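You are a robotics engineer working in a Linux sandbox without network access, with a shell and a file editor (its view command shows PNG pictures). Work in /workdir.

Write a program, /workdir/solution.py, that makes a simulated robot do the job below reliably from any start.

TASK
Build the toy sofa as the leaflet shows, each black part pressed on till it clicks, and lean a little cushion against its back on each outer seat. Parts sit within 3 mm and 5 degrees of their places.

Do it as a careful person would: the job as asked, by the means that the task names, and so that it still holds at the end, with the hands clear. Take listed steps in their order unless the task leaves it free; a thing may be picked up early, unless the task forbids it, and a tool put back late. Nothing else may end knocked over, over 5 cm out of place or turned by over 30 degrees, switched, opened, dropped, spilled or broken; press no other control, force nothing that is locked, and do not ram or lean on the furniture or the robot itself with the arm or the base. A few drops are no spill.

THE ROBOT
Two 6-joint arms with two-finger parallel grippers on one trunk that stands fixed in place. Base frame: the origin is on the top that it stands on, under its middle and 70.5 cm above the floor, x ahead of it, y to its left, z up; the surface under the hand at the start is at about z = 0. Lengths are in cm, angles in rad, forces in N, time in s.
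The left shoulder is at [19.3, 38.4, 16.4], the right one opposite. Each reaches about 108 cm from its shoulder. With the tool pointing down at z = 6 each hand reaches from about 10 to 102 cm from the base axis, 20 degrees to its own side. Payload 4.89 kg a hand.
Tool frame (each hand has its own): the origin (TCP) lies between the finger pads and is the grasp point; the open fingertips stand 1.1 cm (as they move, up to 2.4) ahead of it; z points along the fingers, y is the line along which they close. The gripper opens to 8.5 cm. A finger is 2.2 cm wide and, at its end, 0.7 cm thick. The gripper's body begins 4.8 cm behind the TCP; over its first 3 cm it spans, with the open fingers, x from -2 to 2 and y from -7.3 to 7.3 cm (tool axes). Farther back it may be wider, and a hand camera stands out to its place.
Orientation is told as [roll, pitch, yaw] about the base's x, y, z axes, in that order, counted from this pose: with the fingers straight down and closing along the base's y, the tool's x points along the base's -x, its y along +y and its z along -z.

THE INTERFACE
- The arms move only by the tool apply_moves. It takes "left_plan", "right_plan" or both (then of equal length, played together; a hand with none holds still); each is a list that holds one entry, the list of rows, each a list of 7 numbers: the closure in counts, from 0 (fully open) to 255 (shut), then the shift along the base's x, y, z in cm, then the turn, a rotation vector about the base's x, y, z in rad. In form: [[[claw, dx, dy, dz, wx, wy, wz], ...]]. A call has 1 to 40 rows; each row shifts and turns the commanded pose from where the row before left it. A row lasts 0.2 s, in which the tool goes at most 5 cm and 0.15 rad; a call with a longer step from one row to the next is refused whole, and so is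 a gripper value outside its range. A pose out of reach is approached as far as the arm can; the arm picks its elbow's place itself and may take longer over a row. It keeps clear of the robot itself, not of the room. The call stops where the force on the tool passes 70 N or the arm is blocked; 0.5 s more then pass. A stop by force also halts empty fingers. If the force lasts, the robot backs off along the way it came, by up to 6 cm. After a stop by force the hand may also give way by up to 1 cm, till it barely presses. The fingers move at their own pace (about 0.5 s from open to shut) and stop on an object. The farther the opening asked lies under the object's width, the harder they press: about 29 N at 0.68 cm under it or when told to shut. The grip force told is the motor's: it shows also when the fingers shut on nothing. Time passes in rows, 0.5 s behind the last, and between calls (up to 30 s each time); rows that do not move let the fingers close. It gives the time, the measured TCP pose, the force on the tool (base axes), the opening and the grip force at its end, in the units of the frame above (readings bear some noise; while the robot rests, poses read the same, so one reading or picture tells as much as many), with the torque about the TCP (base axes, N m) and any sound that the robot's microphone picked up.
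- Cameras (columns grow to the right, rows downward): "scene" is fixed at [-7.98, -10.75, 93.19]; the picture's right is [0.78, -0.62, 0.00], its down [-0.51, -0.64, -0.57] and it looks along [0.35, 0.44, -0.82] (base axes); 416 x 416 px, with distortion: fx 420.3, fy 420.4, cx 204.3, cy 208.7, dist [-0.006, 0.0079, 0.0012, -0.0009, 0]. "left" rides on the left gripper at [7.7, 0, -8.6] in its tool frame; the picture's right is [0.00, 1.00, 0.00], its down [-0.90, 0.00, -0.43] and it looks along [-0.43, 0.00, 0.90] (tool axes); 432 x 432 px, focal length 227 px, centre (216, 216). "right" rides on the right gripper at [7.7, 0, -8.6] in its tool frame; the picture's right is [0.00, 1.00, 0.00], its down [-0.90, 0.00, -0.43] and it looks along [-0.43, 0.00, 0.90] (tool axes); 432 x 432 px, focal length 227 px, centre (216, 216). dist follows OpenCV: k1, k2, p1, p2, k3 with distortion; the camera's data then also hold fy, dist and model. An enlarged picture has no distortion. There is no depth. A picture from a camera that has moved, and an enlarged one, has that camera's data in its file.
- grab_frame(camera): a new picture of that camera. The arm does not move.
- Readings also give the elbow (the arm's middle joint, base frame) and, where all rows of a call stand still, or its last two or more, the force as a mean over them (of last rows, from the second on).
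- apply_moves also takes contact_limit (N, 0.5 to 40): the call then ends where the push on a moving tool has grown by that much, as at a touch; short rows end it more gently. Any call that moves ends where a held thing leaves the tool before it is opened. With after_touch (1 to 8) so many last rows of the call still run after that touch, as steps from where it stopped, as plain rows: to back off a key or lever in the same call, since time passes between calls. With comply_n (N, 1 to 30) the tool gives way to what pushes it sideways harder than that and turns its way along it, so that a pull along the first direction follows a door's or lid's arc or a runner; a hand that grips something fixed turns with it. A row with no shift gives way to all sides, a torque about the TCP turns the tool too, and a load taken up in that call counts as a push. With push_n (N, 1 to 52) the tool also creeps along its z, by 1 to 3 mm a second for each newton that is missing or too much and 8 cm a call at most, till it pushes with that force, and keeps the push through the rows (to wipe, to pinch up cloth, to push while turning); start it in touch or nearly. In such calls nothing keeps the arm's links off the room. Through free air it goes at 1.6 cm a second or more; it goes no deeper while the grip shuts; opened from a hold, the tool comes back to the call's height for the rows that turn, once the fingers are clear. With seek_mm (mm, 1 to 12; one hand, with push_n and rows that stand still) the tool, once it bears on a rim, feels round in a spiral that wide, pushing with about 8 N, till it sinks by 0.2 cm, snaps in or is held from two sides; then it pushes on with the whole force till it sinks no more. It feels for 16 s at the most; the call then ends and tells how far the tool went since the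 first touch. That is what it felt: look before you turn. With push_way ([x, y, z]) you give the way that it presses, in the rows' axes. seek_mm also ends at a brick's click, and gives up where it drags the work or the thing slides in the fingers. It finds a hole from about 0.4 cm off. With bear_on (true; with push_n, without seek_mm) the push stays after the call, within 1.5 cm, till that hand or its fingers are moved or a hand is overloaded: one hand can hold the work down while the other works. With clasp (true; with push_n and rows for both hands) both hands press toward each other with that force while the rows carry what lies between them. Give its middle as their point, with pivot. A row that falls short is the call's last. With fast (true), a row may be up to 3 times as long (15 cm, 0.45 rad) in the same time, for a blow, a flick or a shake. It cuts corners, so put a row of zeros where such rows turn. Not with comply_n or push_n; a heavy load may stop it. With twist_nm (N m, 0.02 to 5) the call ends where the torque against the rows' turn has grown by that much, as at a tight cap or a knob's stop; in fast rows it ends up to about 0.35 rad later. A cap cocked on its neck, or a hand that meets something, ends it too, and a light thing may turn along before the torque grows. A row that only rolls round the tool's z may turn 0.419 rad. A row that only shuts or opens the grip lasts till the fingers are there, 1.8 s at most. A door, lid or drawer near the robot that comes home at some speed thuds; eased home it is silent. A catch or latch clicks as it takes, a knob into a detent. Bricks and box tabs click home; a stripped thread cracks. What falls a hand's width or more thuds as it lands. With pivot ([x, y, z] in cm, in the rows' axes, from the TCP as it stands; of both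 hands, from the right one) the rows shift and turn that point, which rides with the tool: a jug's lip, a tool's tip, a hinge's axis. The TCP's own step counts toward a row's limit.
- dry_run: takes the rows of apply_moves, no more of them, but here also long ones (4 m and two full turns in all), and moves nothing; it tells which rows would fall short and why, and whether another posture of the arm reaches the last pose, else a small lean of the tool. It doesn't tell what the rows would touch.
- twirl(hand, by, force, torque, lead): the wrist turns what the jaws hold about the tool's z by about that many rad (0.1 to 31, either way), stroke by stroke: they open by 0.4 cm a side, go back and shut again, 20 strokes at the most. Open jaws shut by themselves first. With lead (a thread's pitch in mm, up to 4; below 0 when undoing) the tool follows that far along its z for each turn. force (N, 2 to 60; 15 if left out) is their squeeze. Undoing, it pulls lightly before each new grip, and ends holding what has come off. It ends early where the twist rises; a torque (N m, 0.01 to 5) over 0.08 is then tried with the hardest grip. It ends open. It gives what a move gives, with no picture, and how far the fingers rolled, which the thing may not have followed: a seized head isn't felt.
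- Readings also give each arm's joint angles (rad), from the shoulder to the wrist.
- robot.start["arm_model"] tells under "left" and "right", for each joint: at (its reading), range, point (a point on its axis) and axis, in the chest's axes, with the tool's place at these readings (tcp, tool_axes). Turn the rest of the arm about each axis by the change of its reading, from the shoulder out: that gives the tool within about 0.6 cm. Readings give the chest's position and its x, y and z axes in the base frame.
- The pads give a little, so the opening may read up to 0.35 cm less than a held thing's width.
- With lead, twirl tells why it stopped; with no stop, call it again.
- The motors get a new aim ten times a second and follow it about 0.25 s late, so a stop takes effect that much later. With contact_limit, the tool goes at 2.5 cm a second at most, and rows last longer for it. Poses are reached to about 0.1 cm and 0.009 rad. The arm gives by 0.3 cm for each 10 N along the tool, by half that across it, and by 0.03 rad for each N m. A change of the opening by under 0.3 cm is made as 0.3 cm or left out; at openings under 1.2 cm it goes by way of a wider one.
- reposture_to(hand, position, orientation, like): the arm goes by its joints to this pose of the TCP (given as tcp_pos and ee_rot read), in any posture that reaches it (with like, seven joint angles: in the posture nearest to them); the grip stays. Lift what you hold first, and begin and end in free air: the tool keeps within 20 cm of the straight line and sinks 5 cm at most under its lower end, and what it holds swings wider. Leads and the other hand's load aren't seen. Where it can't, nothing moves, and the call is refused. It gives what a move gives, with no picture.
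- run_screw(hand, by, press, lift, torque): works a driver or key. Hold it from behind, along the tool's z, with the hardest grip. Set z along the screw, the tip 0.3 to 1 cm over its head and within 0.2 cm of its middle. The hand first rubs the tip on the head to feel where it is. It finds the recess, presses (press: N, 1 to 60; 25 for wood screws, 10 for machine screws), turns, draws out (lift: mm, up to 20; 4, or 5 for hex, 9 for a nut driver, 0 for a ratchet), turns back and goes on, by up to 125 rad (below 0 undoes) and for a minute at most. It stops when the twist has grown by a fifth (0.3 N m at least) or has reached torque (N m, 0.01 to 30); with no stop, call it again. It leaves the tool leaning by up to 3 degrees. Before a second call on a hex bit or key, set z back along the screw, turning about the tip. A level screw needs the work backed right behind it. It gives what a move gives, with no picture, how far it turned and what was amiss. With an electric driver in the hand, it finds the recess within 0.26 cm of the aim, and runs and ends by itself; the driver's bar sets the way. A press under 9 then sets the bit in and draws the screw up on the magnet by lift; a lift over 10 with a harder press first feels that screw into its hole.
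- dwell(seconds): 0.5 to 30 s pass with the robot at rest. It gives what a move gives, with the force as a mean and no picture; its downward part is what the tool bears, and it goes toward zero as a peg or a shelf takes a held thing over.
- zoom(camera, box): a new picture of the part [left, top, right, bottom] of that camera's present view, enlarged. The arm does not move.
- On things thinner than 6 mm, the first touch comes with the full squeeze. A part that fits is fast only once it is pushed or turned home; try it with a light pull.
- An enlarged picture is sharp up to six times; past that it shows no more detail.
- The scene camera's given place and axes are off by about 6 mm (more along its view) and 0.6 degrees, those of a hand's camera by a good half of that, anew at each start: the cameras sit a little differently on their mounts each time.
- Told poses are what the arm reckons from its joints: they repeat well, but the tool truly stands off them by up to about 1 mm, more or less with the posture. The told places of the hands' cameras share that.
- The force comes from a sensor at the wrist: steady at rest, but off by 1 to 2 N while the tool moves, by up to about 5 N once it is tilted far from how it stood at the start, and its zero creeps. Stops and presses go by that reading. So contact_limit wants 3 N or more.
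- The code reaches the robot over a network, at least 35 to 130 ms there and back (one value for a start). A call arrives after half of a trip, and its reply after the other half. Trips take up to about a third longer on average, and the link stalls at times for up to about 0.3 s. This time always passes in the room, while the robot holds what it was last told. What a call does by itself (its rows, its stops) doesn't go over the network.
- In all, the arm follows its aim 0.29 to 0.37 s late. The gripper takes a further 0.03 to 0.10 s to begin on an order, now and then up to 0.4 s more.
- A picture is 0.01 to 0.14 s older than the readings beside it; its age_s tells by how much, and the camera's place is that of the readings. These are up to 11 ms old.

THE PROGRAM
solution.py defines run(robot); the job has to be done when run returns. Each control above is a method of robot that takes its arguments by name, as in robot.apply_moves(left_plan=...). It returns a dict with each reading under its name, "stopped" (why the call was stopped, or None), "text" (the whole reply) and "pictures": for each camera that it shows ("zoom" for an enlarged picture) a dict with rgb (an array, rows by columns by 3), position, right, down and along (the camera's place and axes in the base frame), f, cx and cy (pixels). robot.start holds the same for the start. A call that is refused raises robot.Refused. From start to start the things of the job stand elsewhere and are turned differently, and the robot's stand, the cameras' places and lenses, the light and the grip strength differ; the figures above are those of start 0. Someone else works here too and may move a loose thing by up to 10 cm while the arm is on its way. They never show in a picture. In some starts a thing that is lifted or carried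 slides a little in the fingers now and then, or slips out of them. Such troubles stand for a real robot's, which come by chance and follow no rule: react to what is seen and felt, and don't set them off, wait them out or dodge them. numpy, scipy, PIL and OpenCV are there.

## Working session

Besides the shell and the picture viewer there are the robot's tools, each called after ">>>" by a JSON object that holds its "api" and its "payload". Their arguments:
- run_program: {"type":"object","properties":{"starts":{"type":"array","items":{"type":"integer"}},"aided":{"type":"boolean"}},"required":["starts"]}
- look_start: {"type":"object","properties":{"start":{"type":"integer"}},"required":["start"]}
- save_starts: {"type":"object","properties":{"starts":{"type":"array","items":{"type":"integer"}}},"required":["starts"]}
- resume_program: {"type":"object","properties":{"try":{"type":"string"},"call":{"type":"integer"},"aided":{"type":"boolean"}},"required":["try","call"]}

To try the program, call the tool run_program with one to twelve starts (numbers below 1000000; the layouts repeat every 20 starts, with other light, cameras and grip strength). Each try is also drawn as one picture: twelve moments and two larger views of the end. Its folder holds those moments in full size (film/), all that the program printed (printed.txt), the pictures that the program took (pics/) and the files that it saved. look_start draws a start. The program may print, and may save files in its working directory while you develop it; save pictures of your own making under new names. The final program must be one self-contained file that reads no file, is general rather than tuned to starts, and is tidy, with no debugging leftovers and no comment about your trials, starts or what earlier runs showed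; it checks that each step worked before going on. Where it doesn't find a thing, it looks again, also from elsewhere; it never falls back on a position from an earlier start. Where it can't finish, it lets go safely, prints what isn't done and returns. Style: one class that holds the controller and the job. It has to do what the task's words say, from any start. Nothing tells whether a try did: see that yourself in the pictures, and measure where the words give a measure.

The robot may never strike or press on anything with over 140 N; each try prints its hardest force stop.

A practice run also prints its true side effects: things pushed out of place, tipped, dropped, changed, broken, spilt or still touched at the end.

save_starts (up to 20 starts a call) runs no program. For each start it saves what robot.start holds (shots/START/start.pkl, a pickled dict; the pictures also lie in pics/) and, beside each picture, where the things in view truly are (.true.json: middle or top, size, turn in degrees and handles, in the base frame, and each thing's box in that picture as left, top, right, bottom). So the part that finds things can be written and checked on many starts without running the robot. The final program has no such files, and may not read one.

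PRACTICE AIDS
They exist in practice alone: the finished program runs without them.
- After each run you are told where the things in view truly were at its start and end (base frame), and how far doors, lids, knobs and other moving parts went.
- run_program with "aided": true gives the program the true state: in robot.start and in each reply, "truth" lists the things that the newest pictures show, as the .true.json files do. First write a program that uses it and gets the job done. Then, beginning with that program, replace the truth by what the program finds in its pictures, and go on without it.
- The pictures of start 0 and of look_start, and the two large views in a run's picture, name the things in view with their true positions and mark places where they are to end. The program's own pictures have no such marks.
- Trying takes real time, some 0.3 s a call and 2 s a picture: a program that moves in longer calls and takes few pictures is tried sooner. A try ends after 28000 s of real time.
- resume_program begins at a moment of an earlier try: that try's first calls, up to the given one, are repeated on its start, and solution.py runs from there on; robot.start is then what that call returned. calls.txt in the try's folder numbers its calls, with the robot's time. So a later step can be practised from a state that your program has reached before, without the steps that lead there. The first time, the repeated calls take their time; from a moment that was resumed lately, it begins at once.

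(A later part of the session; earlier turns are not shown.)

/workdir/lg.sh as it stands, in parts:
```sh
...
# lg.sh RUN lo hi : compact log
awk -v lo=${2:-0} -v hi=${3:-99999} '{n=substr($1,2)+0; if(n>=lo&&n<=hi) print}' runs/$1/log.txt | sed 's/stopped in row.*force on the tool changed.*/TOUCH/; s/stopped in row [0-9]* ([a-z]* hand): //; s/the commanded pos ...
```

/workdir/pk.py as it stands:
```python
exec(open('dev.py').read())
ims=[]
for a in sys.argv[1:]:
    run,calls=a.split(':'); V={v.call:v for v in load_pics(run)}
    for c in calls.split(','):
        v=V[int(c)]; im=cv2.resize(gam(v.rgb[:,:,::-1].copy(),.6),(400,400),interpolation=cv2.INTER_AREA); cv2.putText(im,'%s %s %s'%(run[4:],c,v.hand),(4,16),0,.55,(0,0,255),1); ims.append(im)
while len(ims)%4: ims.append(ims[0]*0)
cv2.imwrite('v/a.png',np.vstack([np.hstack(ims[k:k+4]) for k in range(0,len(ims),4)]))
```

>>> {"api": "run_program", "payload": {"starts": [44,51,52,53,54,55,56,58,59,60,62,63]}}

```text
start 44: the program ran to its end; ended at 2323 s after 1091 calls; force stops 3, the hardest at 78 N; side effects: none; picture: runs/030_start44/film.png
truly, at the start (base frame, cm): toy sofa frame middle [37.0, -1.6, 1.8], turned -151.0 degrees; toy cushion middle [47.1, -17.4, 2.8], turned -89.0 degrees; toy cushion middle [47.2, -24.8, 2.8], turned -89.0 degrees; toy sofa seat middle [23.1, -22.8, 1.5], turned -85.0 degrees; toy sofa seat middle [31.8, -19.9, 1.5], turned -88.0 degrees; toy sofa seat middle [40.5, -22.6, 1.5], turned -91.0 degrees; toy sofa arm middle [22.3, 29.5, 1.6], turned 178.0 degrees; toy sofa arm middle [26.7, 16.9, 2.8], turned -87.0 degrees; toy sofa back middle [33.2, 27.1, 4.2], turned -77.0 degrees; toy head roll middle [27.9, 24.1, 1.7], turned -5.0 degrees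; grey plush raccoon middle [71.9, 27.6, 9.0]; toy sofa leaflet middle [65.2, -7.8, 13.3], turned -90.0 degrees; green and orange spiky ball middle [57.9, 31.9, 5.9], turned 11.0 degrees; red plush dog middle [71.7, 45.6, 10.3]; yellow stacking ring middle [50.0, -37.5, 6.1], turned -90.0 degrees; pink and blue spiky ball middle [53.5, 41.9, 5.9], turned 13.0 degrees
truly, at the end (base frame, cm): toy sofa frame middle [36.9, -1.2, 1.8], turned -150.0 degrees; toy cushion middle [47.1, -17.4, 2.8], turned -89.0 degrees; toy cushion middle [47.2, -24.8, 2.8], turned -89.0 degrees; toy sofa seat middle [36.6, -0.6, 3.4], turned -60.0 degrees; toy sofa seat middle [41.7, 2.3, 3.4], turned -61.0 degrees; toy sofa seat middle [31.6, -3.5, 3.4], turned 30.0 degrees; toy sofa arm middle [45.0, 4.8, 4.7], turned 30.0 degrees; toy sofa arm middle [27.8, -5.2, 4.7], turned -150.0 degrees; toy sofa back middle [38.7, -4.2, 6.1], turned -150.0 degrees; toy head roll middle [37.0, -1.5, 5.6], turned 41.0 degrees
truly, parts that move: top grey drawer slides from 0 (shut) to 296 (open) mm: 0 at the start, 0 to 0 on the way, 0 at the end; shape sorter lid turns from 0 (shut) to 115 (open) degrees: -0 at the start, -0 to -0 on the way, -0 at the end; left birch drawer slides from 0 (shut) to 304 (open) mm: 0 at the start, 0 to 0 on the way, 0 at the end
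Trying the head roll anew: the head roll did not click.
Trying the head roll anew: no loose head roll was found.
Trying the head roll anew: no loose head roll was found.
Trying the head roll anew: the right hand was stopped on its way: stopped in row 37 (right hand): the force on the tool passed its limit at 70 N (the readings are from after the stop); the commanded pose is now the measured one.
Trying the head roll anew: the right hand was stopped on its way: stopped in row 37 (right hand): the force on the tool passed its limit at 70 N (the readings are from after the stop); the commanded pose is now the measured one.
Trying the head roll anew: no loose head roll was found.
Trying the head roll anew: the right hand was stopped on its way: stopped in row 37 (right hand): the force on the tool passed its limit at 78 N (the readings are from after the stop); the commanded pose is now the measured one.
Trying the head roll anew: no loose head roll was found.
Trying the head roll anew: no loose head roll was found.
Trying the head roll anew: no loose head roll was found.
Not done: head roll, left cushion, right cushion.

start 51: the program ran to its end; ended at 642 s after 356 calls; force stops 0; side effects: none; picture: runs/030_start51/film.png
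truly, at the start (base frame, cm): toy sofa frame middle [35.4, 2.6, 1.8], turned -14.0 degrees; toy cushion middle [48.1, -13.5, 2.8], turned -94.0 degrees; toy cushion middle [47.6, -20.8, 2.8], turned -94.0 degrees; toy sofa seat middle [24.0, -19.0, 1.5], turned -162.0 degrees; toy sofa seat middle [32.5, -14.7, 1.5], turned -93.0 degrees; toy sofa seat middle [41.1, -19.5, 1.5], turned -156.0 degrees; toy sofa arm middle [28.0, 43.7, 1.6], turned 140.0 degrees; toy sofa arm middle [26.7, 15.0, 1.1], turned -86.0 degrees; toy sofa back middle [33.1, 36.1, 4.2], turned -96.0 degrees; toy head roll middle [25.7, 36.4, 1.7], turned -3.0 degrees; toy sofa leaflet middle [64.0, -1.2, 13.3], turned -89.0 degrees; pink and blue spiky ball middle [53.6, 46.9, 5.9], turned 13.0 degrees; green and orange spiky ball middle [57.9, 36.9, 5.9], turned 11.0 degrees; teal fish ball middle [47.8, 38.4, 5.2], turned -90.0 degrees; yellow stacking ring middle [50.0, -32.5, 6.1], turned -90.0 degrees; red plush dog middle [71.7, 50.6, 10.3]
truly, at the end (base frame, cm): toy sofa frame middle [35.4, 2.7, 1.8], turned -14.0 degrees; toy cushion middle [41.4, 2.6, 6.7], turned -14.0 degrees; toy cushion middle [30.2, 5.5, 6.7], turned -14.0 degrees; toy sofa seat middle [35.3, 2.1, 3.4], turned 75.0 degrees; toy sofa seat middle [40.9, 0.7, 3.4], turned -104.0 degrees; toy sofa seat middle [29.7, 3.5, 3.4], turned -14.0 degrees; toy sofa arm middle [44.8, -0.8, 4.7], turned 166.0 degrees; toy sofa arm middle [25.5, 4.1, 4.7], turned 166.0 degrees; toy sofa back middle [36.3, 6.1, 6.1], turned -14.0 degrees; toy head roll middle [36.3, 6.1, 10.2], turned -15.0 degrees
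The sofa is built.

start 52: the program ran to its end; ended at 551 s after 332 calls; force stops 0; side effects: none; picture: runs/030_start52/film.png
truly, at the start (base frame, cm): toy sofa frame middle [35.7, 26.4, 1.8], turned -9.0 degrees; toy cushion middle [47.0, 7.2, 2.8], turned -90.0 degrees; toy cushion middle [47.0, -0.2, 2.8], turned -90.0 degrees; toy sofa seat middle [22.9, 2.1, 1.5], turned -86.0 degrees; toy sofa seat middle [31.6, 4.9, 1.5], turned -89.0 degrees; toy sofa seat middle [40.3, 2.1, 1.5], turned -92.0 degrees; toy sofa arm middle [23.2, 68.8, 1.1], turned -93.0 degrees; toy sofa arm middle [18.9, 33.4, 1.1], turned -94.0 degrees; toy sofa back middle [33.0, 51.9, 4.2], turned -87.0 degrees; toy head roll middle [25.2, 55.0, 1.7], turned 95.0 degrees; yellow stacking ring middle [50.0, -12.5, 6.1], turned -90.0 degrees; orange stacking ring middle [50.0, -12.5, 4.3], turned -90.0 degrees; toy sofa leaflet middle [65.3, 16.2, 13.3], turned -92.0 degrees; red stacking ring middle [50.0, -12.5, 2.5], turned -90.0 degrees; tray of sofa seats middle [34.5, 3.5, 0.8], turned -90.0 degrees; ring stacker middle [50.0, -12.5, 7.2], turned -90.0 degrees
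truly, at the end (base frame, cm): toy sofa frame middle [35.6, 26.3, 1.8], turned -10.0 degrees; toy cushion middle [41.5, 26.8, 6.7], turned -10.0 degrees; toy cushion middle [30.1, 28.7, 6.7], turned -10.0 degrees; toy sofa seat middle [35.5, 25.7, 3.4], turned -100.0 degrees; toy sofa seat middle [41.2, 24.7, 3.4], turned -100.0 degrees; toy sofa seat middle [29.8, 26.7, 3.4], turned -10.0 degrees; toy sofa arm middle [45.2, 23.6, 4.7], turned 170.0 degrees; toy sofa arm middle [25.6, 26.9, 4.7], turned -10.0 degrees; toy sofa back middle [36.2, 29.8, 6.1], turned 170.0 degrees; toy head roll middle [36.2, 29.8, 10.2], turned -10.0 degrees
truly, parts that move: shape sorter lid turns from 0 (shut) to 115 (open) degrees: -0 at the start, -0 to -0 on the way, -0 at the end; top grey drawer slides from 0 (shut) to 296 (open) mm: 0 at the start, 0 to 0 on the way, 0 at the end; middle grey drawer slides from 0 (shut) to 296 (open) mm: 0 at the start, 0 to 0 on the way, 0 at the end
The sofa is built.

start 53: the program ran to its end; ended at 595 s after 364 calls; force stops 0; side effects: none; picture: runs/030_start53/film.png
truly, at the start (base frame, cm): toy sofa frame middle [34.9, 5.7, 1.8], turned 8.0 degrees; toy cushion middle [46.9, -8.5, 2.8], turned -82.0 degrees; toy cushion middle [48.0, -15.8, 2.8], turned -82.0 degrees; toy sofa seat middle [23.8, -17.1, 1.5], turned -78.0 degrees; toy sofa seat middle [32.0, -13.0, 1.5], turned -81.0 degrees; toy sofa seat middle [41.0, -14.5, 1.5], turned -84.0 degrees; toy sofa arm middle [29.5, 39.4, 1.6], turned -56.0 degrees; toy sofa arm middle [23.8, 25.5, 1.6], turned -16.0 degrees; toy sofa back middle [34.8, 32.6, 4.2], turned -94.0 degrees; toy head roll middle [28.0, 31.9, 1.7], turned 6.0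 degrees; toy sofa leaflet middle [65.7, -2.5, 13.3], turned -87.0 degrees; red plush dog middle [71.7, 50.6, 10.3]; pink and blue spiky ball middle [53.5, 46.9, 5.9], turned 13.0 degrees; green and orange spiky ball middle [57.9, 36.9, 5.9], turned 11.0 degrees; teal fish ball middle [47.8, 38.4, 5.2], turned -90.0 degrees; grey plush raccoon middle [71.9, 32.6, 9.0]
truly, at the end (base frame, cm): toy sofa frame middle [34.7, 5.6, 1.8], turned 8.0 degrees; toy cushion middle [40.3, 7.9, 6.7], turned 8.0 degrees; toy cushion middle [28.8, 6.2, 6.7], turned 8.0 degrees; toy sofa seat middle [34.8, 5.0, 3.4], turned 98.0 degrees; toy sofa seat middle [29.1, 4.2, 3.4], turned -82.0 degrees; toy sofa seat middle [40.5, 5.8, 3.4], turned 7.0 degrees; toy sofa arm middle [44.7, 5.9, 4.7], turned -172.0 degrees; toy sofa arm middle [25.0, 3.1, 4.7], turned 8.0 degrees; toy sofa back middle [34.2, 9.1, 6.1], turned -172.0 degrees; toy head roll middle [34.2, 9.1, 10.2], turned 8.0 degrees
Trying the right arm anew: the right hand was stopped: stopped in row 5 (right hand): the held thing left the tool; the commanded pose is now the measured one.
The sofa is built.

start 54: the program ran to its end; ended at 604 s after 345 calls; force stops 0; side effects: none; picture: runs/030_start54/film.png
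truly, at the start (base frame, cm): toy sofa frame middle [34.2, 42.4, 1.8], turned 0.0 degrees; toy cushion middle [48.7, 27.4, 2.8], turned -91.0 degrees; toy cushion middle [48.6, 20.0, 2.8], turned -91.0 degrees; toy sofa seat middle [24.5, 22.7, 1.5], turned -87.0 degrees; toy sofa seat middle [33.3, 25.3, 1.5], turned -90.0 degrees; toy sofa seat middle [41.9, 22.4, 1.5], turned -93.0 degrees; toy sofa arm middle [16.4, 78.5, 2.3], turned 0.0 degrees; toy sofa arm middle [18.9, 53.4, 1.1], turned -156.0 degrees; toy sofa back middle [33.4, 74.5, 4.2], turned 92.0 degrees; toy head roll middle [27.2, 72.7, 1.7], turned 137.0 degrees; yellow stacking ring middle [50.0, 7.5, 6.1], turned -90.0 degrees; orange stacking ring middle [50.0, 7.5, 4.3], turned -90.0 degrees; red stacking ring middle [50.0, 7.5, 2.5], turned -90.0 degrees; shape sorter lid middle [46.3, -11.5, 8.9], turned to -0.0 degrees (shut 0.0, open 115.0); ring stacker middle [50.0, 7.5, 7.2], turned -90.0 degrees; green stacking ring middle [36.5, 8.5, 0.9], turned -90.0 degrees
truly, at the end (base frame, cm): toy sofa frame middle [34.0, 42.3, 1.8], turned 0.0 degrees; toy cushion middle [39.8, 43.7, 6.7], turned 0.0 degrees; toy cushion middle [28.4, 43.8, 6.7], turned 0.0 degrees; toy sofa seat middle [39.8, 41.7, 3.4], turned 0.0 degrees; toy sofa seat middle [28.2, 41.7, 3.4], turned -90.0 degrees; toy sofa seat middle [34.0, 41.7, 3.4], turned -90.0 degrees; toy sofa arm middle [24.1, 41.3, 4.7], turned 0.0 degrees; toy sofa arm middle [44.0, 41.2, 4.7], turned 0.0 degrees; toy sofa back middle [34.1, 45.8, 6.1], turned 0.0 degrees; toy head roll middle [34.1, 45.8, 10.2], turned 180.0 degrees
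truly, parts that move: shape sorter lid turns from 0 (shut) to 115 (open) degrees: -0 at the start, -0 to -0 on the way, -0 at the end; left birch drawer slides from 0 (shut) to 304 (open) mm: 0 at the start, 0 to 0 on the way, 0 at the end; top grey drawer slides from 0 (shut) to 296 (open) mm: 0 at the start, 0 to 0 on the way, 0 at the end; middle grey drawer slides from 0 (shut) to 296 (open) mm: 0 at the start, 0 to 0 on the way, 0 at the end
The sofa is built.

start 55: the program ran to its end; ended at 639 s after 363 calls; force stops 0; side effects: none; picture: runs/030_start55/film.png
truly, at the start (base frame, cm): toy sofa frame middle [27.4, -3.9, 1.8], turned -168.0 degrees; toy cushion middle [41.4, -18.0, 2.8], turned -89.0 degrees; toy cushion middle [41.5, -25.4, 2.8], turned -89.0 degrees; toy sofa seat middle [17.4, -23.5, 1.5], turned -85.0 degrees; toy sofa seat middle [26.0, -20.6, 1.5], turned -88.0 degrees; toy sofa seat middle [35.0, -25.0, 1.5], turned 30.0 degrees; toy sofa arm middle [22.1, 38.4, 2.8], turned 85.0 degrees; toy sofa arm middle [21.9, 17.4, 1.6], turned 147.0 degrees; toy sofa back middle [28.6, 25.8, 4.2], turned -97.0 degrees; toy head roll middle [23.1, 23.7, 1.7], turned 10.0 degrees; toy sofa leaflet middle [59.2, -9.2, 13.3], turned -89.0 degrees; green and orange spiky ball middle [52.9, 31.9, 5.9], turned 11.0 degrees; grey plush raccoon middle [66.9, 27.6, 9.0]; teal fish ball middle [42.8, 33.4, 5.2], turned -90.0 degrees; pink and blue spiky ball middle [48.5, 41.9, 5.9], turned 13.0 degrees; clear scalloped dish middle [48.1, 35.8, 1.5], turned -90.0 degrees
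truly, at the end (base frame, cm): toy sofa frame middle [27.2, -4.0, 1.8], turned -168.0 degrees; toy cushion middle [21.9, -6.5, 6.7], turned -168.0 degrees; toy cushion middle [33.1, -4.3, 6.7], turned -169.0 degrees; toy sofa seat middle [27.1, -3.4, 3.4], turned -79.0 degrees; toy sofa seat middle [21.4, -4.5, 3.4], turned -168.0 degrees; toy sofa seat middle [32.7, -2.2, 3.4], turned 12.0 degrees; toy sofa arm middle [36.7, -0.9, 4.7], turned 11.0 degrees; toy sofa arm middle [17.2, -4.9, 4.7], turned 12.0 degrees; toy sofa back middle [27.9, -7.4, 6.1], turned -169.0 degrees; toy head roll middle [27.9, -7.4, 10.2], turned -168.0 degrees
Trying the left seat anew: the left hand was stopped: stopped in row 5 (left hand): the held thing left the tool; the commanded pose is now the measured one.
Trying the left seat anew: the fingers touched something before they were round the seat.
The sofa is built.

start 56: the program ran to its end; ended at 538 s after 326 calls; force stops 0; side effects: none; picture: runs/030_start56/film.png
truly, at the start (base frame, cm): toy sofa frame middle [29.0, 1.4, 1.8], turned 167.0 degrees; toy cushion middle [47.5, -13.5, 2.8], turned -90.0 degrees; toy cushion middle [47.5, -20.9, 2.8], turned -90.0 degrees; toy sofa seat middle [24.2, -21.3, 1.5], turned 176.0 degrees; toy sofa seat middle [32.1, -15.8, 1.5], turned -89.0 degrees; toy sofa seat middle [40.8, -18.6, 1.5], turned -92.0 degrees; toy sofa arm middle [21.9, 13.8, 1.1], turned 166.0 degrees; toy sofa back middle [33.9, 33.1, 4.2], turned -93.0 degrees; yellow stacking ring middle [50.0, -32.5, 6.1], turned -90.0 degrees; orange stacking ring middle [50.0, -32.5, 4.3], turned -90.0 degrees; grey plush raccoon middle [72.0, 32.6, 9.0]; red stacking ring middle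 [50.0, -32.5, 2.5], turned -90.0 degrees; green and orange spiky ball middle [57.9, 36.9, 5.9], turned 11.0 degrees; ring stacker middle [50.0, -32.5, 7.2], turned -90.0 degrees; toy sofa leaflet middle [64.6, -2.3, 13.3], turned -94.0 degrees; teal fish ball middle [47.8, 38.4, 5.2], turned -90.0 degrees
truly, at the end (base frame, cm): toy sofa frame middle [29.0, 1.4, 1.8], turned 167.0 degrees; toy cushion middle [23.0, 1.3, 6.7], turned 168.0 degrees; toy cushion middle [34.4, -1.3, 6.7], turned 167.0 degrees; toy sofa seat middle [29.1, 2.0, 3.4], turned 77.0 degrees; toy sofa seat middle [23.5, 3.3, 3.4], turned -103.0 degrees; toy sofa seat middle [34.8, 0.7, 3.4], turned -13.0 degrees; toy sofa arm middle [19.5, 4.7, 4.7], turned -13.0 degrees; toy sofa arm middle [38.9, 0.3, 4.7], turned 168.0 degrees; toy sofa back middle [28.2, -2.0, 6.1], turned -13.0 degrees; toy head roll middle [28.2, -2.0, 10.2], turned -13.0 degrees
The sofa is built.

start 58: the program ran to its end; ended at 633 s after 350 calls; force stops 0; side effects: none; picture: runs/030_start58/film.png
truly, at the start (base frame, cm): toy sofa frame middle [36.4, 5.5, 1.8], turned 175.0 degrees; toy cushion middle [47.9, -13.0, 2.8], turned -99.0 degrees; toy cushion middle [46.8, -20.3, 2.8], turned -99.0 degrees; toy sofa seat middle [23.5, -16.2, 1.5], turned 83.0 degrees; toy sofa seat middle [32.4, -12.8, 1.5], turned -98.0 degrees; toy sofa seat middle [40.5, -17.0, 1.5], turned -101.0 degrees; toy sofa arm middle [22.8, 29.5, 1.6], turned 171.0 degrees; toy sofa arm middle [10.1, 19.3, 1.1], turned -10.0 degrees; toy sofa back middle [34.8, 30.7, 4.2], turned 91.0 degrees; toy head roll middle [28.0, 32.9, 1.7], turned 78.0 degrees; teal fish ball middle [47.8, 38.4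, 5.2], turned -90.0 degrees; green and orange spiky ball middle [57.9, 36.9, 5.9], turned 11.0 degrees; toy sofa leaflet middle [64.7, -2.9, 13.3], turned -87.0 degrees; yellow stacking ring middle [50.0, -32.5, 6.1], turned -90.0 degrees; pink and blue spiky ball middle [53.6, 46.9, 5.9], turned 13.0 degrees; orange stacking ring middle [50.0, -32.5, 4.3], turned -90.0 degrees
truly, at the end (base frame, cm): toy sofa frame middle [35.8, 5.7, 1.8], turned 174.0 degrees; toy cushion middle [29.9, 4.9, 6.7], turned 174.0 degrees; toy cushion middle [41.1, 3.7, 6.7], turned 174.0 degrees; toy sofa seat middle [35.9, 6.3, 3.4], turned -7.0 degrees; toy sofa seat middle [41.7, 5.7, 3.4], turned 174.0 degrees; toy sofa seat middle [30.1, 7.0, 3.4], turned -6.0 degrees; toy sofa arm middle [45.8, 5.7, 4.7], turned 173.0 degrees; toy sofa arm middle [26.1, 7.9, 4.7], turned 174.0 degrees; toy sofa back middle [35.4, 2.2, 6.1], turned 174.0 degrees; toy head roll middle [35.4, 2.2, 10.2], turned 174.0 degrees
Trying the right seat anew: the fingers touched something before they were round the seat.
The sofa is built.

start 59: the program ran to its end; ended at 615 s after 351 calls; force stops 0; side effects: none; picture: runs/030_start59/film.png
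truly, at the start (base frame, cm): toy sofa frame middle [32.7, -1.7, 1.8], turned 20.0 degrees; toy cushion middle [41.9, -18.6, 2.8], turned -90.0 degrees; toy cushion middle [42.0, -26.0, 2.8], turned -90.0 degrees; toy sofa seat middle [17.9, -23.7, 1.5], turned -86.0 degrees; toy sofa seat middle [26.4, -18.8, 1.5], turned -162.0 degrees; toy sofa seat middle [35.3, -23.7, 1.5], turned -92.0 degrees; toy sofa arm middle [23.6, 35.6, 1.6], turned -31.0 degrees; toy sofa arm middle [11.7, 11.4, 1.1], turned -90.0 degrees; toy sofa back middle [30.4, 27.3, 4.2], turned -92.0 degrees; toy head roll middle [23.4, 23.8, 1.7], turned -34.0 degrees; toy sofa leaflet middle [61.7, -7.8, 13.3], turned -89.0 degrees; green and orange spiky ball middle [52.9, 31.9, 5.9], turned 11.0 degrees; grey plush raccoon middle [66.9, 27.6, 9.0]; pink and blue spiky ball middle [48.5, 41.9, 5.9], turned 13.0 degrees; teal fish ball middle [42.8, 33.4, 5.2], turned -90.0 degrees; red plush dog middle [66.7, 45.6, 10.3]
truly, at the end (base frame, cm): toy sofa frame middle [32.6, -1.8, 1.8], turned 21.0 degrees; toy cushion middle [37.4, 1.6, 6.7], turned 21.0 degrees; toy cushion middle [26.7, -2.5, 6.7], turned 21.0 degrees; toy sofa seat middle [32.8, -2.3, 3.4], turned -70.0 degrees; toy sofa seat middle [27.4, -4.4, 3.4], turned -159.0 degrees; toy sofa seat middle [38.2, -0.3, 3.4], turned 20.0 degrees; toy sofa arm middle [42.3, 0.7, 4.7], turned -159.0 degrees; toy sofa arm middle [23.7, -6.3, 4.7], turned 21.0 degrees; toy sofa back middle [31.3, 1.5, 6.1], turned -159.0 degrees; toy head roll middle [31.3, 1.5, 10.2], turned 21.0 degrees
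The sofa is built.

start 60: the program ran to its end; ended at 704 s after 421 calls; force stops 0; side effects: none; picture: runs/030_start60/film.png
truly, at the start (base frame, cm): toy sofa frame middle [30.6, 30.7, 1.8], turned -156.0 degrees; toy cushion middle [47.5, 16.5, 2.8], turned -90.0 degrees; toy cushion middle [47.5, 9.1, 2.8], turned -90.0 degrees; toy sofa seat middle [23.4, 11.4, 1.5], turned -86.0 degrees; toy sofa seat middle [32.1, 14.2, 1.5], turned -89.0 degrees; toy sofa seat middle [40.8, 11.4, 1.5], turned -92.0 degrees; toy sofa arm middle [6.5, 75.3, 1.1], turned -174.0 degrees; toy sofa arm middle [22.6, 44.7, 1.1], turned -132.0 degrees; toy sofa back middle [33.0, 62.5, 4.2], turned -90.0 degrees; toy head roll middle [23.7, 57.6, 1.7], turned 127.0 degrees; yellow stacking ring middle [50.0, -2.5, 6.1], turned -90.0 degrees; orange stacking ring middle [50.0, -2.5, 4.3], turned -90.0 degrees; red stacking ring middle [50.0, -2.5, 2.5], turned -90.0 degrees; ring stacker middle [50.0, -2.5, 7.2], turned -90.0 degrees; tray of sofa seats middle [35.0, 12.8, 0.8], turned -90.0 degrees; green stacking ring middle [36.5, -1.5, 0.9], turned -90.0 degrees
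truly, at the end (base frame, cm): toy sofa frame middle [30.6, 30.7, 1.8], turned -156.0 degrees; toy cushion middle [25.9, 27.1, 6.7], turned -156.0 degrees; toy cushion middle [36.4, 31.7, 6.7], turned -156.0 degrees; toy sofa seat middle [30.4, 31.3, 3.4], turned -67.0 degrees; toy sofa seat middle [25.0, 28.9, 3.4], turned -67.0 degrees; toy sofa seat middle [35.7, 33.6, 3.4], turned 24.0 degrees; toy sofa arm middle [21.0, 27.7, 4.7], turned 23.0 degrees; toy sofa arm middle [39.3, 35.7, 4.7], turned -157.0 degrees; toy sofa back middle [32.0, 27.5, 6.1], turned -156.0 degrees; toy head roll middle [32.0, 27.5, 10.2], turned 24.0 degrees
truly, parts that move: shape sorter lid turns from 0 (shut) to 115 (open) degrees: -0 at the start, -0 to -0 on the way, -0 at the end; left birch drawer slides from 0 (shut) to 304 (open) mm: 0 at the start, 0 to 0 on the way, 0 at the end; top grey drawer slides from 0 (shut) to 296 (open) mm: 0 at the start, 0 to 0 on the way, 0 at the end; middle grey drawer slides from 0 (shut) to 296 (open) mm: 0 at the start, 0 to 0 on the way, 0 at the end
Trying the middle seat anew: the fingers did not close on the seat as planned.
The sofa is built.

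start 62: the program ran to its end; ended at 628 s after 354 calls; force stops 0; side effects: none; picture: runs/030_start62/film.png
truly, at the start (base frame, cm): toy sofa frame middle [29.5, 2.4, 1.8], turned 168.0 degrees; toy cushion middle [42.5, -18.5, 2.8], turned -90.0 degrees; toy cushion middle [42.5, -25.9, 2.8], turned -90.0 degrees; toy sofa seat middle [19.1, -21.0, 1.5], turned 29.0 degrees; toy sofa seat middle [27.9, -18.5, 1.5], turned -176.0 degrees; toy sofa seat middle [35.8, -23.6, 1.5], turned -92.0 degrees; toy sofa arm middle [20.7, 40.5, 1.6], turned -112.0 degrees; toy sofa arm middle [20.0, 20.9, 1.6], turned -99.0 degrees; toy sofa back middle [28.4, 29.1, 4.2], turned -98.0 degrees; toy head roll middle [22.9, 28.2, 1.7], turned -39.0 degrees; teal fish ball middle [42.8, 33.4, 5.2], turned -90.0 degrees; green and orange spiky ball middle [52.9, 31.9, 5.9], turned 11.0 degrees; pink and blue spiky ball middle [48.5, 41.9, 5.9], turned 13.0 degrees; toy sofa leaflet middle [59.2, -6.7, 13.3], turned -91.0 degrees; clear scalloped dish middle [48.1, 35.8, 1.5], turned -90.0 degrees; grey plush raccoon middle [66.9, 27.6, 9.0]
truly, at the end (base frame, cm): toy sofa frame middle [29.5, 2.3, 1.8], turned 168.0 degrees; toy cushion middle [23.6, 2.2, 6.7], turned 168.0 degrees; toy cushion middle [34.8, -0.3, 6.7], turned 167.0 degrees; toy sofa seat middle [24.0, 4.1, 3.4], turned 78.0 degrees; toy sofa seat middle [29.7, 2.9, 3.4], turned 77.0 degrees; toy sofa seat middle [35.3, 1.7, 3.4], turned -12.0 degrees; toy sofa arm middle [20.0, 5.5, 4.7], turned -12.0 degrees; toy sofa arm middle [39.5, 1.3, 4.7], turned 167.0 degrees; toy sofa back middle [28.8, -1.1, 6.1], turned -12.0 degrees; toy head roll middle [28.8, -1.1,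 10.2], turned -12.0 degrees
The sofa is built.

start 63: the program ran to its end; ended at 805 s after 432 calls; force stops 0; side effects: none; picture: runs/030_start63/film.png
truly, at the start (base frame, cm): toy sofa frame middle [30.8, -0.3, 1.8], turned -90.0 degrees; toy cushion middle [43.4, -18.0, 2.8], turned -91.0 degrees; toy cushion middle [43.3, -25.4, 2.8], turned -91.0 degrees; toy sofa seat middle [20.6, -24.9, 1.5], turned 91.0 degrees; toy sofa seat middle [27.9, -20.1, 1.5], turned -90.0 degrees; toy sofa seat middle [37.3, -24.9, 1.5], turned -80.0 degrees; toy sofa arm middle [16.0, 9.9, 1.1], turned 178.0 degrees; toy sofa arm middle [4.7, 12.5, 1.1], turned -126.0 degrees; toy sofa back middle [29.1, 31.0, 4.2], turned -93.0 degrees; toy head roll middle [21.4, 26.6, 1.7], turned 178.0 degrees; grey plush raccoon middle [66.9, 27.6, 9.0]; green and orange spiky ball middle [52.9, 31.9, 5.9], turned 11.0 degrees; toy sofa leaflet middle [61.5, -6.2, 13.3], turned -88.0 degrees; teal fish ball middle [42.8, 33.4, 5.2], turned -90.0 degrees; yellow stacking ring middle [45.0, -37.5, 6.1], turned -90.0 degrees; clear scalloped dish middle [48.1, 35.8, 1.5], turned -90.0 degrees
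truly, at the end (base frame, cm): toy sofa frame middle [30.8, -0.3, 1.8], turned -90.0 degrees; toy cushion middle [32.3, 5.6, 6.7], turned -90.0 degrees; toy cushion middle [32.3, -6.1, 6.7], turned -90.0 degrees; toy sofa seat middle [30.2, -0.3, 3.4], turned 90.0 degrees; toy sofa seat middle [30.2, -6.1, 3.4], turned 180.0 degrees; toy sofa seat middle [30.2, 5.5, 3.4], turned 90.0 degrees; toy sofa arm middle [29.7, 9.7, 4.7], turned 89.0 degrees; toy sofa arm middle [29.7, -10.2, 4.7], turned -90.0 degrees; toy sofa back middle [34.3, -0.3, 6.1], turned 90.0 degrees; toy head roll middle [34.3, -0.3, 10.2], turned 90.0 degrees
Trying the left seat anew: the left hand was stopped on its way: stopped in row 36 (left hand): the arm was blocked; the commanded pose is now the measured one.
The sofa is built.
```

```bash
cd /workdir; n=$(grep -n "===== head roll" runs/030_start44/log.txt | head -1 | cut -d: -f1); sed -n "$((n-14)),$((n+42))p" runs/030_start44/log.txt | sed 's/stopped in row.*force on the tool changed.*/TOUCH/; s/  */ /g' | cut -c1-190; echo; grep -B6 -A2 "passed its limit" runs/030_start44/log.txt | grep -v MISHAP | sed 's/  */ /g' | cut -c1-170 | head -14
```

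```text
[214 373s] pushed [ 0.03 0.04 -0.13] [-4.4, -4.4, 16.4]
[216 377s] ===== back
[219 380s] stock [33.14 27.15] ba2(33.2,27.1,3.8)0.99 cu2(47.1,-17.3,2.8)0.93 he2(27.9,24.1,1.7)0.92 cu2(47.2,-24.7,2.8)0.91 he2(37.5,17.7,1.7)0.79
[219 380s] inspected back [33.22 27.11 3.8 ] top [-0. 0. 1.] x [ 0.22 -0.98 0. ] proof 0.0 score 0.994
[221 385s] plan right cost 1.669 width 2.2 grasp [-0. 0. 2.07] [ 0. 0. -1.] tilts 0.0 0.0 to [38.61 -4.49 5.7 ]
[222 385s] hover 88.2 0.909 [ 0.03 -0.03 -0.01] 0.036
[225 390s] gripped 2.18 29.0 [-0.5, -1.8, 0.8] [-0.07 -0.01 0.01]
[229 396s] check frame 363.8 0.89 [-0.05 0.03 -0.01] 0.063
[230 396s] in hand 40.6 0.75 0.78 [0.01 0.07 0.05] 0.379 2.18
[233 399s] in hand 27.6 0.75 0.77 [0.01 0.08 0.03] 0.475 2.18
[234 399s] check frame 141.0 0.86 [ 0.13 -0.03 -0. ] 0.01
[237 404s] lowered [-0. -0.03 0.97] [1.0, -1.2, 1.5] TOUCH
[238 416s] > stopped in row 4 (right hand): it sank and bears again, or is held from two sides; the commanded pose is now t snap 
[238 416s] seek [-0.03 0.33 -0.26] ['the right tool went since the first touch: [0.03, 0.39, -1.23]']
[240 419s] ===== head roll
[243 423s] stock [27.94 24.12] cu2(47.1,-17.3,2.8)0.93 he2(28.0,24.1,1.7)0.92 cu2(47.2,-24.7,2.8)0.91 he2(37.5,17.7,1.7)0.79
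[249 432s] inspected head roll [27.96 24.15 1.7 ] top [-0. 0. 1.] x [ 1. -0.09 0. ] proof 0.0 score 0.921
[251 436s] plan right cost 2.02 width 2.2 grasp [-0. 0. 1.67] [ 0. 0. -1.] tilts 0.0 0.0 to [38.69 -4.48 10.2 ]
[252 436s] hover 38.2 0.979 [-0.02 0.01 -0. ] 0.103
[255 442s] gripped 2.18 28.5 [0.1, -0.5, 0.8] [ 0.06 -0.13 0.04]
[259 447s] check frame 245.2 0.94 [-0.1 0.39 -0. ] 1.144
[260 447s] in hand 9.0 0.37 0.42 [0. 0. 0.] 0.0 2.18
[263 450s] in hand 0.0 0.0 0.0 [0. 0. 0.] 0.0 2.18
[264 450s] check frame 193.0 0.93 [ 0.07 -0. -0. ] 0.113
[266 454s] lowered [ 0.03 -0.02 0.78] [0.6, -0.2, 1.7] TOUCH
[267 471s] seek [-0.41 0.38 0.54] ['the right tool went since the first touch: [-0.41, 0.4, -0.26]']
[268 472s] pushed [-0.4 0.39 0.54] [-3.0, -2.9, 16.1]
[273 482s] press touch -0.59
[274 483s] press 15 -1.62 [-3.9, -3.2, 16.5] 
[275 485s] press 25 -1.64 [-6.4, -5.3, 24.2] 
[276 487s] press 35 -1.65 [-8.8, -7.0, 34.2] 
[277 488s] press 45 -1.66 [-11.6, -8.9, 43.7] 
[278 490s] press 52 -1.67 [-14.1, -11.0, 53.8] 
[279 492s] MISHAP the head roll did not click 
[279 492s] ===== head roll
[282 495s] stock [38.32 -3.68] cu2(47.1,-17.3,2.8)0.93 cu2(47.2,-24.7,2.8)0.91 he2(37.5,17.7,1.7)0.79
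[285 499s] stock [37.5 17.71] cu2(47.1,-17.3,2.8)0.93 cu2(47.2,-24.7,2.8)0.91
[285 499s] search for ['head roll'] [38. 16.96 2. ]
[288 502s] stock [38. 16.96] cu2(47.1,-17.3,2.8)0.93 cu2(47.2,-24.7,2.8)0.91
[288 502s] search for ['head roll'] [38. 35.5 2. ]
[293 510s] stock [38. 35.5] cu2(47.1,-17.3,2.8)0.93 cu2(47.2,-24.7,2.8)0.91
[293 510s] search for ['head roll'] [19.1 16.21 2. ]
[296 514s] stock [19.1 16.21] cu2(47.1,-17.3,2.8)0.93 cu2(47.2,-24.7,2.8)0.91
[296 514s] search for ['head roll'] [41. -2.46 2. ]
[299 517s] stock [41. -2.46] cu2(47.1,-17.3,2.8)0.96 cu2(47.2,-24.7,2.8)0.91
[299 517s] search for ['head roll'] [17. 35.5 2. ]
[302 524s] stock [17. 35.5] cu2(47.1,-17.3,2.8)0.96 cu2(47.2,-24.7,2.8)0.91
[302 524s] search for ['head roll'] [19.31 -4.74 2. ]
[307 530s] stock [19.31 -4.74] cu2(47.1,-17.3,2.8)0.96 cu2(47.2,-24.7,2.8)0.91
[307 530s] search for ['head roll'] [12. 35.96 2. ]
[309 536s] no look right [12. 35.96 2. ]
[309 536s] no look left [12. 35.96 2. ]
[309 536s] search for ['head roll'] [16. 43.96 2. ]
[309 536s] no look left [16. 43.96 2. ]
[309 536s] no look right [16. 43.96 2. ]
[309 536s] search for ['head roll'] [ 2.82 29.5 2. ]
[312 543s] stock [ 2.82 29.5 ] cu2(47.1,-17.3,2.8)0.96 cu2(47.2,-24.7,2.8)0.91

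[454 868s] dry left [54.34 28.97 46.39] left hand would fall short: row 11, 12, 13, 14, 15, 16, 17, 18, 19, 20, 21, 22, 23, 24, 25, 26, 27, 28, 29, 30, 31 (row 11: the ar
[455 868s] dry left [54.34 28.97 46.39] left hand would fall short: row 10, 11, 12, 13, 14, 15, 16, 17, 18, 19, 20, 21, 22 (row 10: the arm would meet the robot's body; s
[455 868s] no route left [54.34 28.97 46.39]
[455 868s] no route left [46. 26.73 46.39]
[455 868s] no route left [41.68 27.3 46.39]
[455 868s] no look left [46. 43.42 2. ]
[459 892s] > stopped in row 37 (right hand): the force on the tool passed its limit at 70 N (the readings are from after th None 
[462 896s] place frame [0.54, 0.39] [0.78, 0.26, 0.51, 0.2]
[465 911s] check frame 326.8 0.83 [-0.05 -0.05 -0.02] 0.155
--
[526 1040s] dry left [54.34 28.96 46.39] left hand would fall short: row 11, 12, 13, 14, 15, 16, 17, 18, 19, 20, 21, 22, 23, 24, 25, 26, 27, 28, 29, 30, 31 (row 11: the a
[527 1040s] dry left [54.34 28.96 46.39] left hand would fall short: row 10, 11, 12, 13, 14, 15, 16, 17, 18, 19, 20, 21, 22 (row 10: the arm would meet the robot's body; 
[527 1040s] no route left [54.34 28.96 46.39]
[527 1040s] no route left [46. 26.73 46.39]
```

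```bash
cd /workdir && grep -B8 -A4 "MISHAP" runs/030_start63/log.txt | sed 's/  */ /g' | cut -c1-230; grep -c '!!' runs/030_*/log.txt | grep -v ':0'
```

```text
[86 186s] search for ['seat'] [ 8. -6.34 2. ]
[89 191s] stock [ 8. -6.34] ba2(29.1,31.0,3.8)0.89 ar0(16.0,9.8,1.1)0.99 ar0(4.7,12.6,1.1)0.98 cu2(43.4,-18.1,2.8)0.98 cu2(43.3,-25.5,2.8)0.95 se2(28.0,-20.3,1.5)0.90 he2(21.4,26.6,1.7)0.87 se2(37.3,-24.9,1.5)0.80
[89 191s] search for ['seat'] [-5. 46.66 2. ]
[89 191s] no route left [-1.34 52.99 27.71]
[89 191s] no route left [-24.41 35.45 31.18]
[89 191s] no route left [-26.65 40.86 31.18]
[91 204s] > stopped in row 36 (left hand): the arm was blocked; the commanded pose is now the measured one None [ 2.52 -0.15 1.21 0.57 1.75 -0.32]
[91 204s] !! the left upper arm leant on something, up to 32 N [ 2.52 -0.15 1.21 0.57 1.75 -0.32]
[91 204s] MISHAP the left hand was stopped on its way: stopped in row 36 (left hand): the arm was blocked; the commanded pose is now the measured one 
[100 217s] frame search [(0.99, array([30.6, -0.4])), (0.95, array([31.2, 0.2]))]
[108 238s] stock [ 31. -22.4] ba2(29.1,31.0,3.8)0.89 ar0(16.0,9.8,1.1)0.99 ar0(4.7,12.6,1.1)0.98 se2(28.0,-20.1,1.5)0.96 cu2(43.4,-17.9,2.8)0.95 cu2(43.3,-25.3,2.8)0.91 se2(37.3,-24.7,1.5)0.86 he2(21.4,26.6,1.7)0.87 se2(20.7,-24.9
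[114 255s] stock [22. 28.6] ba2(29.0,31.1,3.8)0.89 ar0(4.8,12.6,1.1)0.96 se2(28.0,-20.1,1.5)0.96 ar0(16.1,10.0,1.1)0.95 cu2(43.4,-17.9,2.8)0.95 cu2(43.3,-25.3,2.8)0.91 se2(37.3,-24.7,1.5)0.86 se2(20.7,-24.9,1.5)0.80 he2(21.5,26.6,
[114 255s] tray [(0.72, array([ 30.91, -21.54]), 0.0), (0.47, array([ 26.41, -21.54]), 0.0)]
runs/030_start63/log.txt:1
```

```bash
cd /workdir && sed -n 1,103p src/c_wgrasp.py; sed -n '455,461p' runs/030_start44/calls.txt; ls runs/030_start44/film | head -20; head -24 runs/030_start63/log.txt | tail -14 | sed 's/  */ /g' | cut -c1-200; python3 pk.py 030_start44:260,263,264,282 030_start63:$(grep -m1 "stock" runs/030_start63/log.txt | sed 's/\[\([0-9]*\).*/\1/')
```

```text
# ---------------------------------------------------------------- grasps and places

PAD_POINTS = np.array(list(itertools.product(np.linspace(-0.88, 0.88, 5), np.arange(0.1, 3.6, 0.2))))
PAD_AREA = 2.2 * 3.6
STEEPEST = 1.06     # the most that the fingers lean
HOVER = 6.5         # how far from a grasp the hand stops to look
LIFT = 4.5
LEG_COST = 1.2      # of taking a part and leaving it once more
BACK_ASIDE = 4.5    # how far from its middle each of two hands holds the back
CUSHION_LEAN = 0.25
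PLAY = 0.9          # how much wider than a part the fingers stand when they come and go


@functools.cache
def grasps(name):
    """The ways to hold a part: tool poses in the part's frame, widths, costs, and families that are turned alike."""
    kind = PARTS[name].kind
    asides = np.linspace(-1, 1, 9) if kind is CUSHION else np.array([0, 0.5, -0.5, 1.1, -1.1, 1.7, -1.7])
    tools, widths, costs, families = [], [], [], []
    for family, (axis, sign, step) in enumerate(itertools.product(range(3), (1, -1), range(24))):
        width = 2 * kind.half[axis]
        y = sign * np.eye(3)[axis]
        z = spin(np.eye(3)[axis] * step * np.pi / 12) @ np.eye(3)[axis - 1]
        x = np.cross(y, z)
        extent = np.abs(z) @ (kind.half - kind.radius) + kind.radius
        depths = np.arange(min(extent - 0.3, 3.6 - extent), 0.7 - extent, -0.2)
        beside = (BACK_ASIDE, -BACK_ASIDE) if kind is BACK and axis == 2 else asides
        for aside, depth in itertools.product(beside, depths if width < FULL_OPENING - PLAY else ()):
            tip = aside * x + depth * z
            pad = tip + PAD_POINTS[:, :1] * x - PAD_POINTS[:, 1:] * z
            touching = pad[(np.abs(pad) < kind.half - 0.55 * kind.radius).all(1)]
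            area = len(touching) / len(PAD_POINTS) * PAD_AREA
            if area > (0.7 if kind is CUSHION else 1.2):
                tools.append(pose(tip - tip_reach(width) * z, np.stack([x, y, z], 1)))
                widths.append(width)
                families.append(family)
                costs.append(0.5 * max(3.6 - area, 0) + 0.5 * abs(aside) + 0.1 * np.linalg.norm(touching.mean(0)))
    return Record(tools=np.array(tools), widths=np.array(widths), costs=np.array(costs), families=np.array(families))


def grasp_costs(kind, place, boxes):
    """For each grasp of a part at this place, the cost of leaning and of tight room; inf where no hand fits."""
    known = grasps(kind.name)
    tools = place @ known.tools
    tilts, slopes, gaps = tilt_of(tools), np.abs(tools[:, 2, 1]), np.full(len(tools), -1.0)
    boxes = [(at, half) for at, half in boxes
             if box_distance(place[:3, 3], [(at, half)]) < 5 + 2 * (at[2, 3] + np.abs(at[2, :3]) @ half)]
    for width in np.unique(known.widths):
        rows = (known.widths == width) & (tilts < STEEPEST) & (slopes < 0.35 + levelled(place)[1])
        if rows.any():
            spheres = np.vstack([hand_spheres(width), hand_spheres(width + PLAY)])
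            gaps[rows] = box_gap(moved_spheres(tools[rows], spheres), boxes) - 0.14 * np.sin(2 * tilts[rows])
    return np.where(gaps > 0.07, tilts ** 2 + 12 * slopes + 4 * np.maximum(0.3 - gaps, 0), np.inf)


def cheapest_legs(table, goals):
    """The cheapest chain of legs from the first place to one of the `goals` next places, and its cost.

    The table holds the cost of having the part at each place in each hand by each grasp.
    """
    flat, is_goal = table.reshape(len(table), -1), np.isin(np.arange(len(table)), np.arange(goals) + 1)
    to_go = np.where(is_goal, 0, np.inf)
    for _ in range(3):
        onward = (flat[1:] + to_go[1:, None]).min(0)
        to_go = np.where(is_goal, 0, (flat + onward).min(1) + LEG_COST)
    legs, here = [], 0
    while 0 < to_go[here] < np.inf:
        way = (flat[here] + onward).argmin()
        there = 1 + (flat[1:, way] + to_go[1:]).argmin()
        legs.append((here, there, *divmod(way, table.shape[2])))
        here = there
    return legs, to_go[0]


def on_frame(kind, x, y, below=0.0):
    """The poses, all alike, in which a part stands on the frame at (x, y), with `below` cm of parts under it."""
    place = pose((x, y, PLATE_TOP + below + kind.half[2]))
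    return [place @ pose(rotation=turn) for turn in own_turns(kind) if turn[2, 2] > 0]


def against_back(x, roll=0.0):
    """The poses in which a cushion stands on a seat and leans on the back; rolled, it stands on one corner."""
    turn, seat_top = spin((-CUSHION_LEAN, 0, 0)), PLATE_TOP + 2 * SEAT.half[2]
    _, depth, height = (CUSHION.skin @ turn.T).max(0)
    place = pose((x, 3.5 - BACK.half[1] - depth - 0.15, seat_top + height), turn)
    corner = pose((x + np.sign(roll) * CUSHION.half[0], 0, seat_top))
    place = corner @ pose(rotation=spin((0, roll, 0))) @ inverse(corner) @ place
    return [place @ pose(rotation=turn) for turn in own_turns(CUSHION)]


# The leaflet's steps: what goes where on the frame. Where no arm gets there, a cushion may be put down askew.
STEPS = [Record(name=name, kind=kind, seats=on_frame(kind, *at), askew=[]) for name, kind, *at in (
    ("left seat", SEAT, 5.8, -0.6), ("right seat", SEAT, -5.8, -0.6), ("middle seat", SEAT, 0, -0.6),
    ("left arm", ARM, 9.95, -1.1), ("right arm", ARM, -9.95, -1.1), ("back", BACK, 0, 3.5),
    ("head roll", ROLL, 0, 3.5, 2 * BACK.half[2]))]
STEPS += [Record(name=name, kind=CUSHION, seats=against_back(x), askew=against_back(x, 0.13) + against_back(x, -0.13))
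          for name, x in (("left cushion", 5.8), ("right cushion", -5.8))]

# What may stand round the job's things is not measured: from this far outside them the arms keep this high.
HEADROOM = [(1.2, 7.5), (5.0, 15.0), (30.0, 28.0)]
COMPASS = ring(0, 1, 24)[0][:, :2]
SLACK = 1.2         # how much of their margins the arms give up where there is no other way
455 875.6 s dry_run
456 879.2 s dry_run
457 883.9 s apply_moves
458 884.1 s dry_run
459 892.0 s apply_moves
460 892.3 s dry_run
461 896.1 s apply_moves
00_0s.png
01_60s.png
02_137s.png
03_221s.png
04_341s.png
05_526s.png
06_825s.png
07_1016s.png
08_1269s.png
09_1568s.png
10_1940s.png
11_2323s.png
[36 66s] calib left 0.853 [30.78 -0.36 1.6 ] -89.714 [-0.14 -0.04 0.45] [ 0.26 -0.25 0.06]
[39 70s] calib left 0.853 [30.78 -0.34 1.6 ] -89.759 [-0.16 -0.02 0.44] [ 0.27 -0.21 0.12]
[39 70s] calib shares [0.8302752293577982, 0.8983050847457628, 0.8603603603603603, 0.8782608695652174]
[45 79s] stock [ 31. -22.34] cu2(43.4,-18.1,2.8)0.98 cu2(43.3,-25.5,2.8)0.95 se2(28.0,-20.3,1.5)0.90 se2(37.3,-24.9,1.5)0.80
[51 98s] stock [22. 28.66] ba2(29.1,31.0,3.8)0.89 cu2(43.4,-18.1,2.8)0.98 cu2(43.3,-25.5,2.8)0.95 se2(28.0,-20.3,1.5)0.90 he2(21.4,26.6,1.7)0.87 se2(37.3,-24.9,1.5)0.80 ar0(16.2,10.2,1.6)0.73 ar0(5.0,
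[51 98s] tray [(0.71, array([ 30.81, -21.64]), 0.0), (0.36, array([ 38.31, -21.64]), 0.0)]
[51 98s] tray [(0.54, array([24.2 , 31.16]), 86.39999999999999), (0.42, array([19.4 , 26.96]), 176.4)]
[51 98s] search for ['seat'] [8.38 5.66 2. ]
[54 133s] stock [8.38 5.66] ba2(29.1,31.0,3.8)0.89 ar0(4.7,12.4,1.1)0.99 ar0(15.9,9.7,1.1)0.98 cu2(43.4,-18.1,2.8)0.98 cu2(43.3,-25.5,2.8)0.95 se2(28.0,-20.3,1.5)0.90 he2(21.4,26.6,1.7)0.87 se2(37.3,-
[54 133s] search for ['seat'] [-1.47 28.23 2. ]
[59 144s] stock [-1.47 28.23] ba2(29.1,31.0,3.8)0.89 ar0(4.7,12.6,1.1)0.99 ar0(15.9,9.7,1.1)0.98 cu2(43.4,-18.1,2.8)0.98 cu2(43.3,-25.5,2.8)0.95 se2(28.0,-20.3,1.5)0.90 he2(21.4,26.6,1.7)0.87 se2(37.3
[59 144s] search for ['seat'] [ 9. 33.16 2. ]
[61 147s] no look right [ 9. 33.16 2. ]
[63 152s] no look left [ 9. 33.16 2. ]
```

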